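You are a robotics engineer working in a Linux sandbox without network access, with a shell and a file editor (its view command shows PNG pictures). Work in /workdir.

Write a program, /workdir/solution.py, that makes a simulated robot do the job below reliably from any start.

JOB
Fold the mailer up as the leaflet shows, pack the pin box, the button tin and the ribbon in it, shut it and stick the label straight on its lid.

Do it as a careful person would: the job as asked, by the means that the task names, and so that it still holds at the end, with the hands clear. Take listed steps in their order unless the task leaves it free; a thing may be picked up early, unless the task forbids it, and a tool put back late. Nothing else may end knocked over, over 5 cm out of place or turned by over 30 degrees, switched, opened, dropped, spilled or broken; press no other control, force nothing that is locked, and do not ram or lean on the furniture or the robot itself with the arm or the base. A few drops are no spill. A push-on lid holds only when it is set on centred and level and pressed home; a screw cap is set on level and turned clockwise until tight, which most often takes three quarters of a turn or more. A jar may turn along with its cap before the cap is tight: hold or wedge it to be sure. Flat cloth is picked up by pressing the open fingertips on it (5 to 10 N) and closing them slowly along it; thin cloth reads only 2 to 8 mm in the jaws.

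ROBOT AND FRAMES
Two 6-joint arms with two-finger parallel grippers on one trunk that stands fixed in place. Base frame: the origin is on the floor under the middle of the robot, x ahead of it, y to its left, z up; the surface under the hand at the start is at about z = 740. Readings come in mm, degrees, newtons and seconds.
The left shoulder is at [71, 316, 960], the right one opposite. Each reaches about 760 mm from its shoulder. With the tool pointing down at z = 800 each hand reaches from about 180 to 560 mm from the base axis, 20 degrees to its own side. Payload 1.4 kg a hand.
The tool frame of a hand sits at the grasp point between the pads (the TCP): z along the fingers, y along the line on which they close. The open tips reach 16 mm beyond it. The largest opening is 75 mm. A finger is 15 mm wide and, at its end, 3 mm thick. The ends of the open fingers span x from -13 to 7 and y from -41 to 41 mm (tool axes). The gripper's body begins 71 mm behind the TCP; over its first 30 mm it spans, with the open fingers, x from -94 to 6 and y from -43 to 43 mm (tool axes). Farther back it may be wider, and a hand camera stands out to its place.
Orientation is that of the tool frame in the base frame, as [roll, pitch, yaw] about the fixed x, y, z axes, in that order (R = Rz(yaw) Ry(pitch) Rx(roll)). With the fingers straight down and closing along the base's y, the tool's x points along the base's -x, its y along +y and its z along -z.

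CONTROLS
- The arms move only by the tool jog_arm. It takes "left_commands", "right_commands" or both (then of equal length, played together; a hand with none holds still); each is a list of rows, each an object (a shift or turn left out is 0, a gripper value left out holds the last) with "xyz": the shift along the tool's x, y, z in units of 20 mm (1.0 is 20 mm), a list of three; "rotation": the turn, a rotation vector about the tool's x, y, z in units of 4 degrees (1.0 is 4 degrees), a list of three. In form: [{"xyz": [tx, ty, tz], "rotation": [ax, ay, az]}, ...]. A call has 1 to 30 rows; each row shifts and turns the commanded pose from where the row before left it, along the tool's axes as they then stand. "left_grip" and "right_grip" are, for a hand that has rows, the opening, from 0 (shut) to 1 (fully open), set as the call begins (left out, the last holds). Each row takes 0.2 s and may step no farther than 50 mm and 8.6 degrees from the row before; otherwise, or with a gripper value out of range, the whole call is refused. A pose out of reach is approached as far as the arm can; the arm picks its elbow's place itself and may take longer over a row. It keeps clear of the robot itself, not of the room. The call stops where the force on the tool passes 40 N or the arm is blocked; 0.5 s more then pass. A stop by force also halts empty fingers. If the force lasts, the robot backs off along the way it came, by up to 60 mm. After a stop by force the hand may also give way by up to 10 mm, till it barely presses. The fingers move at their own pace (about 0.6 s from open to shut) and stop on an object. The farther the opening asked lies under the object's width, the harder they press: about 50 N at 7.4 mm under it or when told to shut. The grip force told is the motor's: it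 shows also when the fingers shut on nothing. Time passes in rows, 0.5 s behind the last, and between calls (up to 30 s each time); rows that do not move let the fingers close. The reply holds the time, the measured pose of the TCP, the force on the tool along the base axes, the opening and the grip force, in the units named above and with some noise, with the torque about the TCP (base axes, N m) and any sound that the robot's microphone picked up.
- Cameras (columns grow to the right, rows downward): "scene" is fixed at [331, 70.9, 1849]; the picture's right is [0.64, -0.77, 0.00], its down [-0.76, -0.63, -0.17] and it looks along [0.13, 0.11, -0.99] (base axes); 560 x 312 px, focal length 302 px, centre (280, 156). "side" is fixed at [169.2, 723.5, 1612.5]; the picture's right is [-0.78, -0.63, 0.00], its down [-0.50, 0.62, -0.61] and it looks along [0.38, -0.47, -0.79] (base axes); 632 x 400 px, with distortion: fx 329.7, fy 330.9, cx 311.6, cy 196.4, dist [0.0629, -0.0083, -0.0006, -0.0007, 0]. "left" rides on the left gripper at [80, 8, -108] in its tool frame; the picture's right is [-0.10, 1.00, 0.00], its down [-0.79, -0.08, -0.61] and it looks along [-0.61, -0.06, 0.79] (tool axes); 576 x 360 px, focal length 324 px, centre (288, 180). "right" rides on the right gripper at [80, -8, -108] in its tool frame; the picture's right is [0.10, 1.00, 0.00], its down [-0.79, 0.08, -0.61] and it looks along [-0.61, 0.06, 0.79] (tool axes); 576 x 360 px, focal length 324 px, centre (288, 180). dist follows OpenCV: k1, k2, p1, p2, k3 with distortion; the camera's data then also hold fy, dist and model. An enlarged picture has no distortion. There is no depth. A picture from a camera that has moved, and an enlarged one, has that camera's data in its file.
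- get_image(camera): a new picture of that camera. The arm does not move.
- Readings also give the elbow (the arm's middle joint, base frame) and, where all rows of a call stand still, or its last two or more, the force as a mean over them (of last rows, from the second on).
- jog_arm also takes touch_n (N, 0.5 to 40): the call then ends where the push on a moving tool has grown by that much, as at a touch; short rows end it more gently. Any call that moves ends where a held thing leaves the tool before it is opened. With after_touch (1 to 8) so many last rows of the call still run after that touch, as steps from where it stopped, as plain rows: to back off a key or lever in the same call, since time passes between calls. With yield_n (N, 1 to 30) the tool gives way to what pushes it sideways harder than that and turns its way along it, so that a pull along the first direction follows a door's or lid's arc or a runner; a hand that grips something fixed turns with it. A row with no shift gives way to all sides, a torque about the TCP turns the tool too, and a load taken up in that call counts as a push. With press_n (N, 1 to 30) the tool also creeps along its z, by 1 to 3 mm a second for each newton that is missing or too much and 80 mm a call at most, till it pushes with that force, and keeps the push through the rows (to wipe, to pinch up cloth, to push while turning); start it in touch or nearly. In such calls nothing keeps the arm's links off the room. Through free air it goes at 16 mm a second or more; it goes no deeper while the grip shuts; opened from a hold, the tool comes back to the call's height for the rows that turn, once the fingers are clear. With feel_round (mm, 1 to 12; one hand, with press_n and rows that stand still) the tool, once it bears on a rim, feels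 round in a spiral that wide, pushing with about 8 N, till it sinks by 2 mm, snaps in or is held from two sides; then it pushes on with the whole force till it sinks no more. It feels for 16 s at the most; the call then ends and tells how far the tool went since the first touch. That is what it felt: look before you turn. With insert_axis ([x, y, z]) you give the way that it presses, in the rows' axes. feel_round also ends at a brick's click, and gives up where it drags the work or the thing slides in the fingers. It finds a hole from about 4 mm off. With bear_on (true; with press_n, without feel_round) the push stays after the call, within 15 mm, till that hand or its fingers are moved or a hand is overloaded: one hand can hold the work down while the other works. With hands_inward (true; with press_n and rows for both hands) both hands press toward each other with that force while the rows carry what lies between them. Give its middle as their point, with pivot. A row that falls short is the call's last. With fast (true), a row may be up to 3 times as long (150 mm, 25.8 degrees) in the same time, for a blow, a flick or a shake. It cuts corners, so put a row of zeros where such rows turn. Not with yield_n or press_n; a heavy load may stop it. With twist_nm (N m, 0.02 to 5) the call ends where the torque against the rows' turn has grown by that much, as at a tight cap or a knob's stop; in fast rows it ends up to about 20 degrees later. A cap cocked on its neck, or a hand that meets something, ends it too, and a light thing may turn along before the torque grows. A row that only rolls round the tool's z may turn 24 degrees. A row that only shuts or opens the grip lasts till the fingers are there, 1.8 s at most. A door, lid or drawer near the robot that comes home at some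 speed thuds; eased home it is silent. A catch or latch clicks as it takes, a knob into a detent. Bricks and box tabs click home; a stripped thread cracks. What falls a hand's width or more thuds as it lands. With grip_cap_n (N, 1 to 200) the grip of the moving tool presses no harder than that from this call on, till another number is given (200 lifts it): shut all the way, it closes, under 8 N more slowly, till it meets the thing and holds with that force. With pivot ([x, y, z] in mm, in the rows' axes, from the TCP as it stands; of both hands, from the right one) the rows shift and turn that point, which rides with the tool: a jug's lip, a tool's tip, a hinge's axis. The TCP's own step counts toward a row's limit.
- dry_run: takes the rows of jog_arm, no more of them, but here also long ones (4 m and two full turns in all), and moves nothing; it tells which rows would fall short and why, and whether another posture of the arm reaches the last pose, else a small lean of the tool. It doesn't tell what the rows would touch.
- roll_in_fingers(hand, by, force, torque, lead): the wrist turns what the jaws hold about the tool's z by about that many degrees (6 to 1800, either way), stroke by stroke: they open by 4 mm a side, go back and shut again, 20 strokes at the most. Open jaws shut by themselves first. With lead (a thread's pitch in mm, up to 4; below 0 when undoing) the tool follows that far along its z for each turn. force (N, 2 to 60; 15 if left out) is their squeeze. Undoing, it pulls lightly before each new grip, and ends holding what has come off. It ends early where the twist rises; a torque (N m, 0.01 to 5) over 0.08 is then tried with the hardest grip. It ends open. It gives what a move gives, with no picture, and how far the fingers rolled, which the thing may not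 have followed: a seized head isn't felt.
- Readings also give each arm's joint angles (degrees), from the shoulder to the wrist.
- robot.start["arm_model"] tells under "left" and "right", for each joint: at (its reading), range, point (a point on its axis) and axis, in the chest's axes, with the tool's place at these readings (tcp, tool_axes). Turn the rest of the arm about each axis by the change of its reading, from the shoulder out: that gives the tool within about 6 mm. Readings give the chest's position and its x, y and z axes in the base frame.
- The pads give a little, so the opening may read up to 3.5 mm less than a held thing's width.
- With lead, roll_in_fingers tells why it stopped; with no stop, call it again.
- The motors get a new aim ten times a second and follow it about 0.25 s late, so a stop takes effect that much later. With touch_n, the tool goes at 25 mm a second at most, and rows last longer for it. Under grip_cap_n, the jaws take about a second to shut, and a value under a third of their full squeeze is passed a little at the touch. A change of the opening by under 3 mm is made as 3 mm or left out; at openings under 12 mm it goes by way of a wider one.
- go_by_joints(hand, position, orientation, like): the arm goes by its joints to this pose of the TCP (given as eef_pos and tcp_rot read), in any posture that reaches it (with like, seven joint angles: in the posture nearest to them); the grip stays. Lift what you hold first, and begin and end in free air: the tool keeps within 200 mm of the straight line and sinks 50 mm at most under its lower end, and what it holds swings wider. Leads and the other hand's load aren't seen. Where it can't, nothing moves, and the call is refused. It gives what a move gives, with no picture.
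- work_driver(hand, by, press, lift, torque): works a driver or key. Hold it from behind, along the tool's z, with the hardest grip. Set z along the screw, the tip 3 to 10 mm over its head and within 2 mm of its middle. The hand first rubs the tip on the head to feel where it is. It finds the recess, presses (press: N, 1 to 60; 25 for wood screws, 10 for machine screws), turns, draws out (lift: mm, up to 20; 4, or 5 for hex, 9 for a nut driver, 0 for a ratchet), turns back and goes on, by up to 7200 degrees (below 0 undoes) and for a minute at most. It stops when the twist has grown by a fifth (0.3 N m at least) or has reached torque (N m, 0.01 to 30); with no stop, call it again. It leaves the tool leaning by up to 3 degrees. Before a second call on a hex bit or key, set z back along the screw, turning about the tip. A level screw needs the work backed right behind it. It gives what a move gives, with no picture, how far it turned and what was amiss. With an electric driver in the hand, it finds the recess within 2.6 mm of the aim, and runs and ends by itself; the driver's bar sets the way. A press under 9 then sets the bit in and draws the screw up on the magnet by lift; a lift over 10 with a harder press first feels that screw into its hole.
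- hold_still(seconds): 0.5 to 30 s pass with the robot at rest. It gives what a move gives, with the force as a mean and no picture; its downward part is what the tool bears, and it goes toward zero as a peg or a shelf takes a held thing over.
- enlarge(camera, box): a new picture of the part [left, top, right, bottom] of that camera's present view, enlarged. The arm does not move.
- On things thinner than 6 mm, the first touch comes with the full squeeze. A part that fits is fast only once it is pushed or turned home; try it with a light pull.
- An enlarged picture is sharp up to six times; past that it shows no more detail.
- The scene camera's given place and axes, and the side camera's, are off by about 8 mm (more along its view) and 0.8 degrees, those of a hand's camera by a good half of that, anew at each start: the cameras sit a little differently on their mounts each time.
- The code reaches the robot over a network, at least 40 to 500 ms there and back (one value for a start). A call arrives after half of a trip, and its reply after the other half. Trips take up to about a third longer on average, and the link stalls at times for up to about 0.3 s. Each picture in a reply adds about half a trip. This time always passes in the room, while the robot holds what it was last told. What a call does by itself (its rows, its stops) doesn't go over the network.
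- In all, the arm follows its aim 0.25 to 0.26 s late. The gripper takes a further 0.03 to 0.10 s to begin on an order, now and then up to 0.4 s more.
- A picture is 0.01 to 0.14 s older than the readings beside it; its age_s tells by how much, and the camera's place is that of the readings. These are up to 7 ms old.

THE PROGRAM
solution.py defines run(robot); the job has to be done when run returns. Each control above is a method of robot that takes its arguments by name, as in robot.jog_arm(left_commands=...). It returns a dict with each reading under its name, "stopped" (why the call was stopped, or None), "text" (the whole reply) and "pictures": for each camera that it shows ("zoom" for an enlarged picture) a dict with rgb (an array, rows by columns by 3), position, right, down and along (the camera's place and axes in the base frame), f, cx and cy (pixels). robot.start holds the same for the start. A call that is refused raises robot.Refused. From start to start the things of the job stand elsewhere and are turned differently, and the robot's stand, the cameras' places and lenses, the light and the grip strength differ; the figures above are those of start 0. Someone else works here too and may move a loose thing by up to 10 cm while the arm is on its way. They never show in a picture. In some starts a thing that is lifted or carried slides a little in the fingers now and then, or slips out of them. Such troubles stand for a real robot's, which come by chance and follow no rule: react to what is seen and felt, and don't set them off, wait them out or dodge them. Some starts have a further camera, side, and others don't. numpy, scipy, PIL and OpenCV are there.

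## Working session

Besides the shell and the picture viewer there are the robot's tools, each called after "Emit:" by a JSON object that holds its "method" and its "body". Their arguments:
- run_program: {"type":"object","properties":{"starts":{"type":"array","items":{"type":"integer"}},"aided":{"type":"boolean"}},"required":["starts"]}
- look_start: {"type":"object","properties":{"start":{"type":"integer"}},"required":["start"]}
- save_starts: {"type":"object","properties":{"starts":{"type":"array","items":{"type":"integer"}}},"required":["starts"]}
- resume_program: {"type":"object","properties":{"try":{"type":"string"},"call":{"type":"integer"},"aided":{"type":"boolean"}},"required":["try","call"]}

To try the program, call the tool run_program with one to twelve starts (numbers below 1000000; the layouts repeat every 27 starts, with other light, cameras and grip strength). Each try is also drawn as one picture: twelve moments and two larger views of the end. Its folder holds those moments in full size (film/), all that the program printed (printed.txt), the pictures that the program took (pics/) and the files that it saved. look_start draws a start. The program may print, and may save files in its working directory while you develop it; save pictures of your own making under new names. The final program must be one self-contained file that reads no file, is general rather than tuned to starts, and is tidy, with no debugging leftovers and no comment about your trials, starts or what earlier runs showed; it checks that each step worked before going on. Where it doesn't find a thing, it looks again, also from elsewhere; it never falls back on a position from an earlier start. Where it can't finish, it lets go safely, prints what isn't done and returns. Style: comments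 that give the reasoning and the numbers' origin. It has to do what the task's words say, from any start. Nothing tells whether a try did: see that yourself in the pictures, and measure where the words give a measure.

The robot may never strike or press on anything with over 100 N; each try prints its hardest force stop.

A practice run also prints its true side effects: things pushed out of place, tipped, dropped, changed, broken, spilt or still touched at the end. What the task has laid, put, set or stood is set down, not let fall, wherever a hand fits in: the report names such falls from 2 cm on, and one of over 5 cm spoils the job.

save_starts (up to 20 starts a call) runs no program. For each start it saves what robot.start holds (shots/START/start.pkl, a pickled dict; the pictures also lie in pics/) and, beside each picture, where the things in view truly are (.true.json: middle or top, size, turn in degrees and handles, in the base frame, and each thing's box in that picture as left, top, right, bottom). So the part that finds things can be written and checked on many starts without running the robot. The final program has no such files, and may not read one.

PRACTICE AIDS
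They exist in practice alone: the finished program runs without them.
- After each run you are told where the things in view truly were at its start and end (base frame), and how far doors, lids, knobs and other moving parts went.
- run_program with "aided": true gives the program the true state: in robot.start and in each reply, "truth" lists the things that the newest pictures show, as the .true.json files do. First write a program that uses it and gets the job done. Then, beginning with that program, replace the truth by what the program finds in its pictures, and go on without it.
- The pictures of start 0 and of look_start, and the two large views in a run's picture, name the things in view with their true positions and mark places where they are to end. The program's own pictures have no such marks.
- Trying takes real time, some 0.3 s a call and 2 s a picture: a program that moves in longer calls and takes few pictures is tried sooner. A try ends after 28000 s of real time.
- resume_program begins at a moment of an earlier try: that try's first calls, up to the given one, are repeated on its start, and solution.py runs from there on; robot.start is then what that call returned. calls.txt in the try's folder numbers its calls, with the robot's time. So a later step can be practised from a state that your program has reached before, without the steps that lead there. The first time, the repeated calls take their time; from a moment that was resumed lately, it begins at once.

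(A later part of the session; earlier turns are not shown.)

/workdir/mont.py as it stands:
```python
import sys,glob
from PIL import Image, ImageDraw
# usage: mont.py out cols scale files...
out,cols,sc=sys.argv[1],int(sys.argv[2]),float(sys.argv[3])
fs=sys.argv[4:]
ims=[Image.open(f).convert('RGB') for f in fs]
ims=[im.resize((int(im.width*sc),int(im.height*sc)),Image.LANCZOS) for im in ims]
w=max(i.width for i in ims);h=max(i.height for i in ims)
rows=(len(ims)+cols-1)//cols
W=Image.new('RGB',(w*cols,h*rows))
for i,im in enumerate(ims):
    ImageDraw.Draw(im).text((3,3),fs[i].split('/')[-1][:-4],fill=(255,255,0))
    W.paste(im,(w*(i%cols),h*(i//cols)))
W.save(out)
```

```bash
cd /workdir; cmp solution.py old/final_112.py && echo same; ls -d runs/112_*; python3 mont.py m1.png 4 1 runs/112_start*/film/11_*; wc solution.py; ls runs/112_start2701* 
```

```text
same
runs/112_start2701
runs/112_start2703
runs/112_start2711
runs/112_start2712
runs/112_start2713
runs/112_start2715
runs/112_start2716
runs/112_start2717
runs/112_start2720
runs/112_start2724
runs/112_start2725
runs/112_start2726
  2853  19054 148703 solution.py
calls.txt
film
film.png
pics
printed.txt
solution.py
```

View /workdir/m1.png

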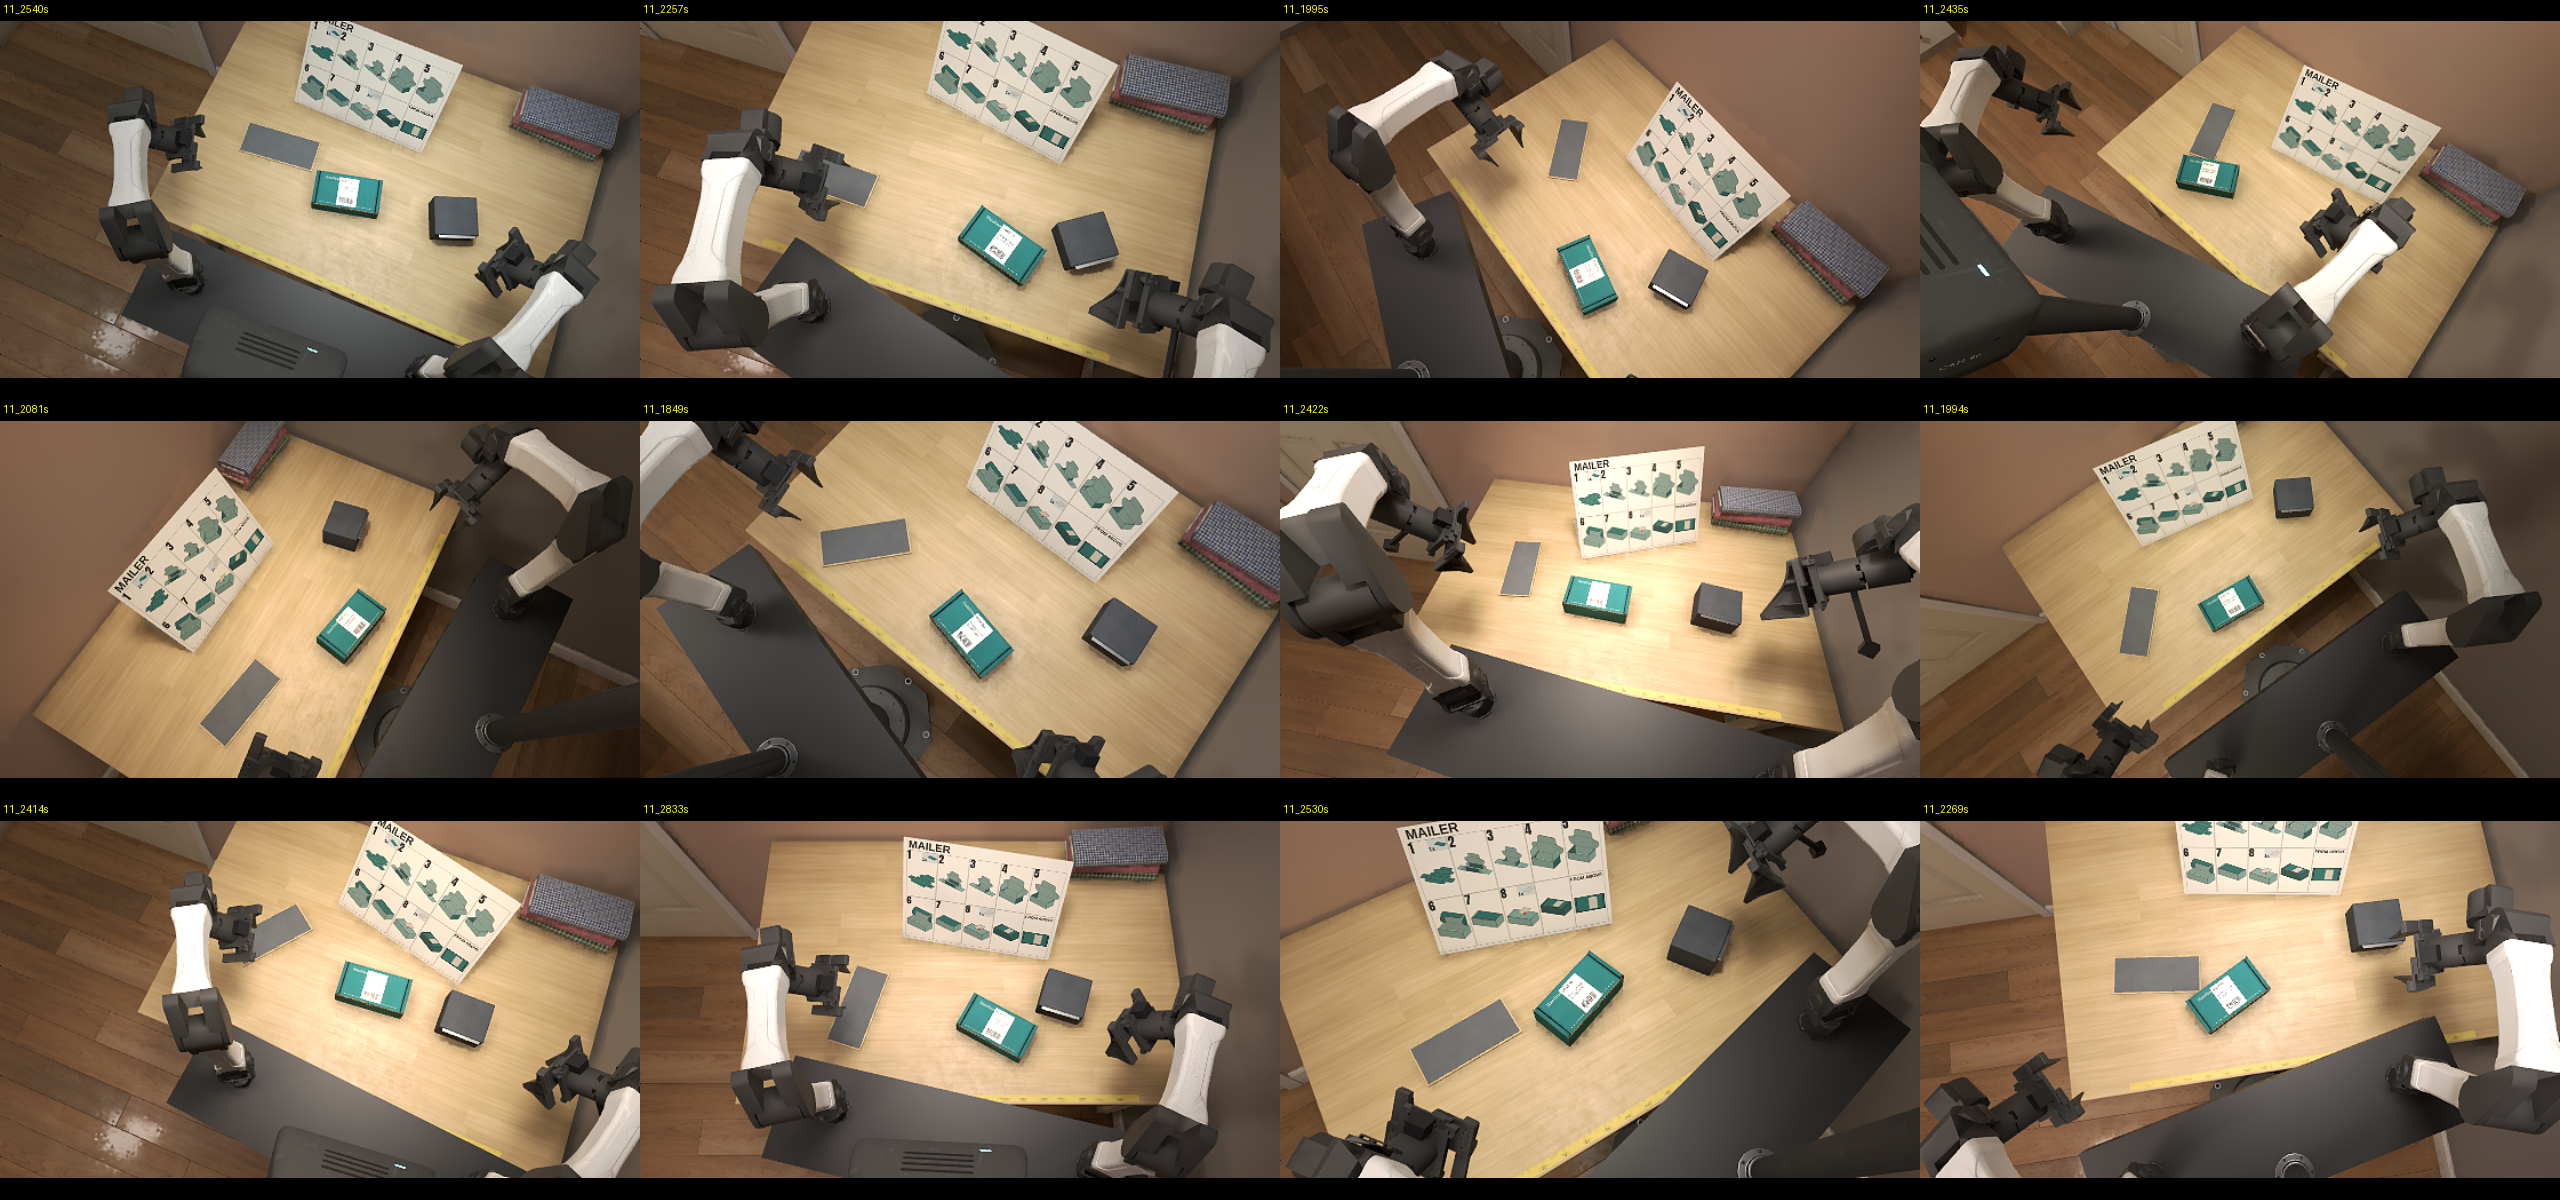

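```bash
cd /workdir; for d in runs/112_*; do echo "== $d"; tail -n 6 $d/printed.txt; done; grep -n -i -E "start [0-9]|trial|batch|earlier run|#dev|truth|open\(" solution.py | head -20
```

```text
== runs/112_start2701
Done: the mailer is folded, packed, shut and labelled.
== runs/112_start2703
A try to pack the ribbon was broken off: the ribbon was moved.
Done: the mailer is folded, packed, shut and labelled.
== runs/112_start2711
Done: the mailer is folded, packed, shut and labelled.
== runs/112_start2712
A try to lay the label on the lid was broken off: the label was moved.
Done: the mailer is folded, packed, shut and labelled.
== runs/112_start2713
A try to pack the button tin was broken off: the button tin was moved.
Done: the mailer is folded, packed, shut and labelled.
== runs/112_start2715
Done: the mailer is folded, packed, shut and labelled.
== runs/112_start2716
Done: the mailer is folded, packed, shut and labelled.
== runs/112_start2717
Done: the mailer is folded, packed, shut and labelled.
== runs/112_start2720
Done: the mailer is folded, packed, shut and labelled.
== runs/112_start2724
A try to fold in the right front ear was broken off: the hands have no room for it.
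A try to fold in the right front ear was broken off: the hands have no room for it.
A try to fold in the right front ear was broken off: the hands have no room for it.
A try to fold in the right back ear was broken off: the hands have no room for it.
A try to fold in the right back ear was broken off: the hands have no room for it.
Done: the mailer is folded, packed, shut and labelled.
== runs/112_start2725
A try to lay the label on the lid was broken off: the hands have no room for it.
Done: the mailer is folded, packed, shut and labelled.
== runs/112_start2726
Done: the mailer is folded, packed, shut and labelled.
```

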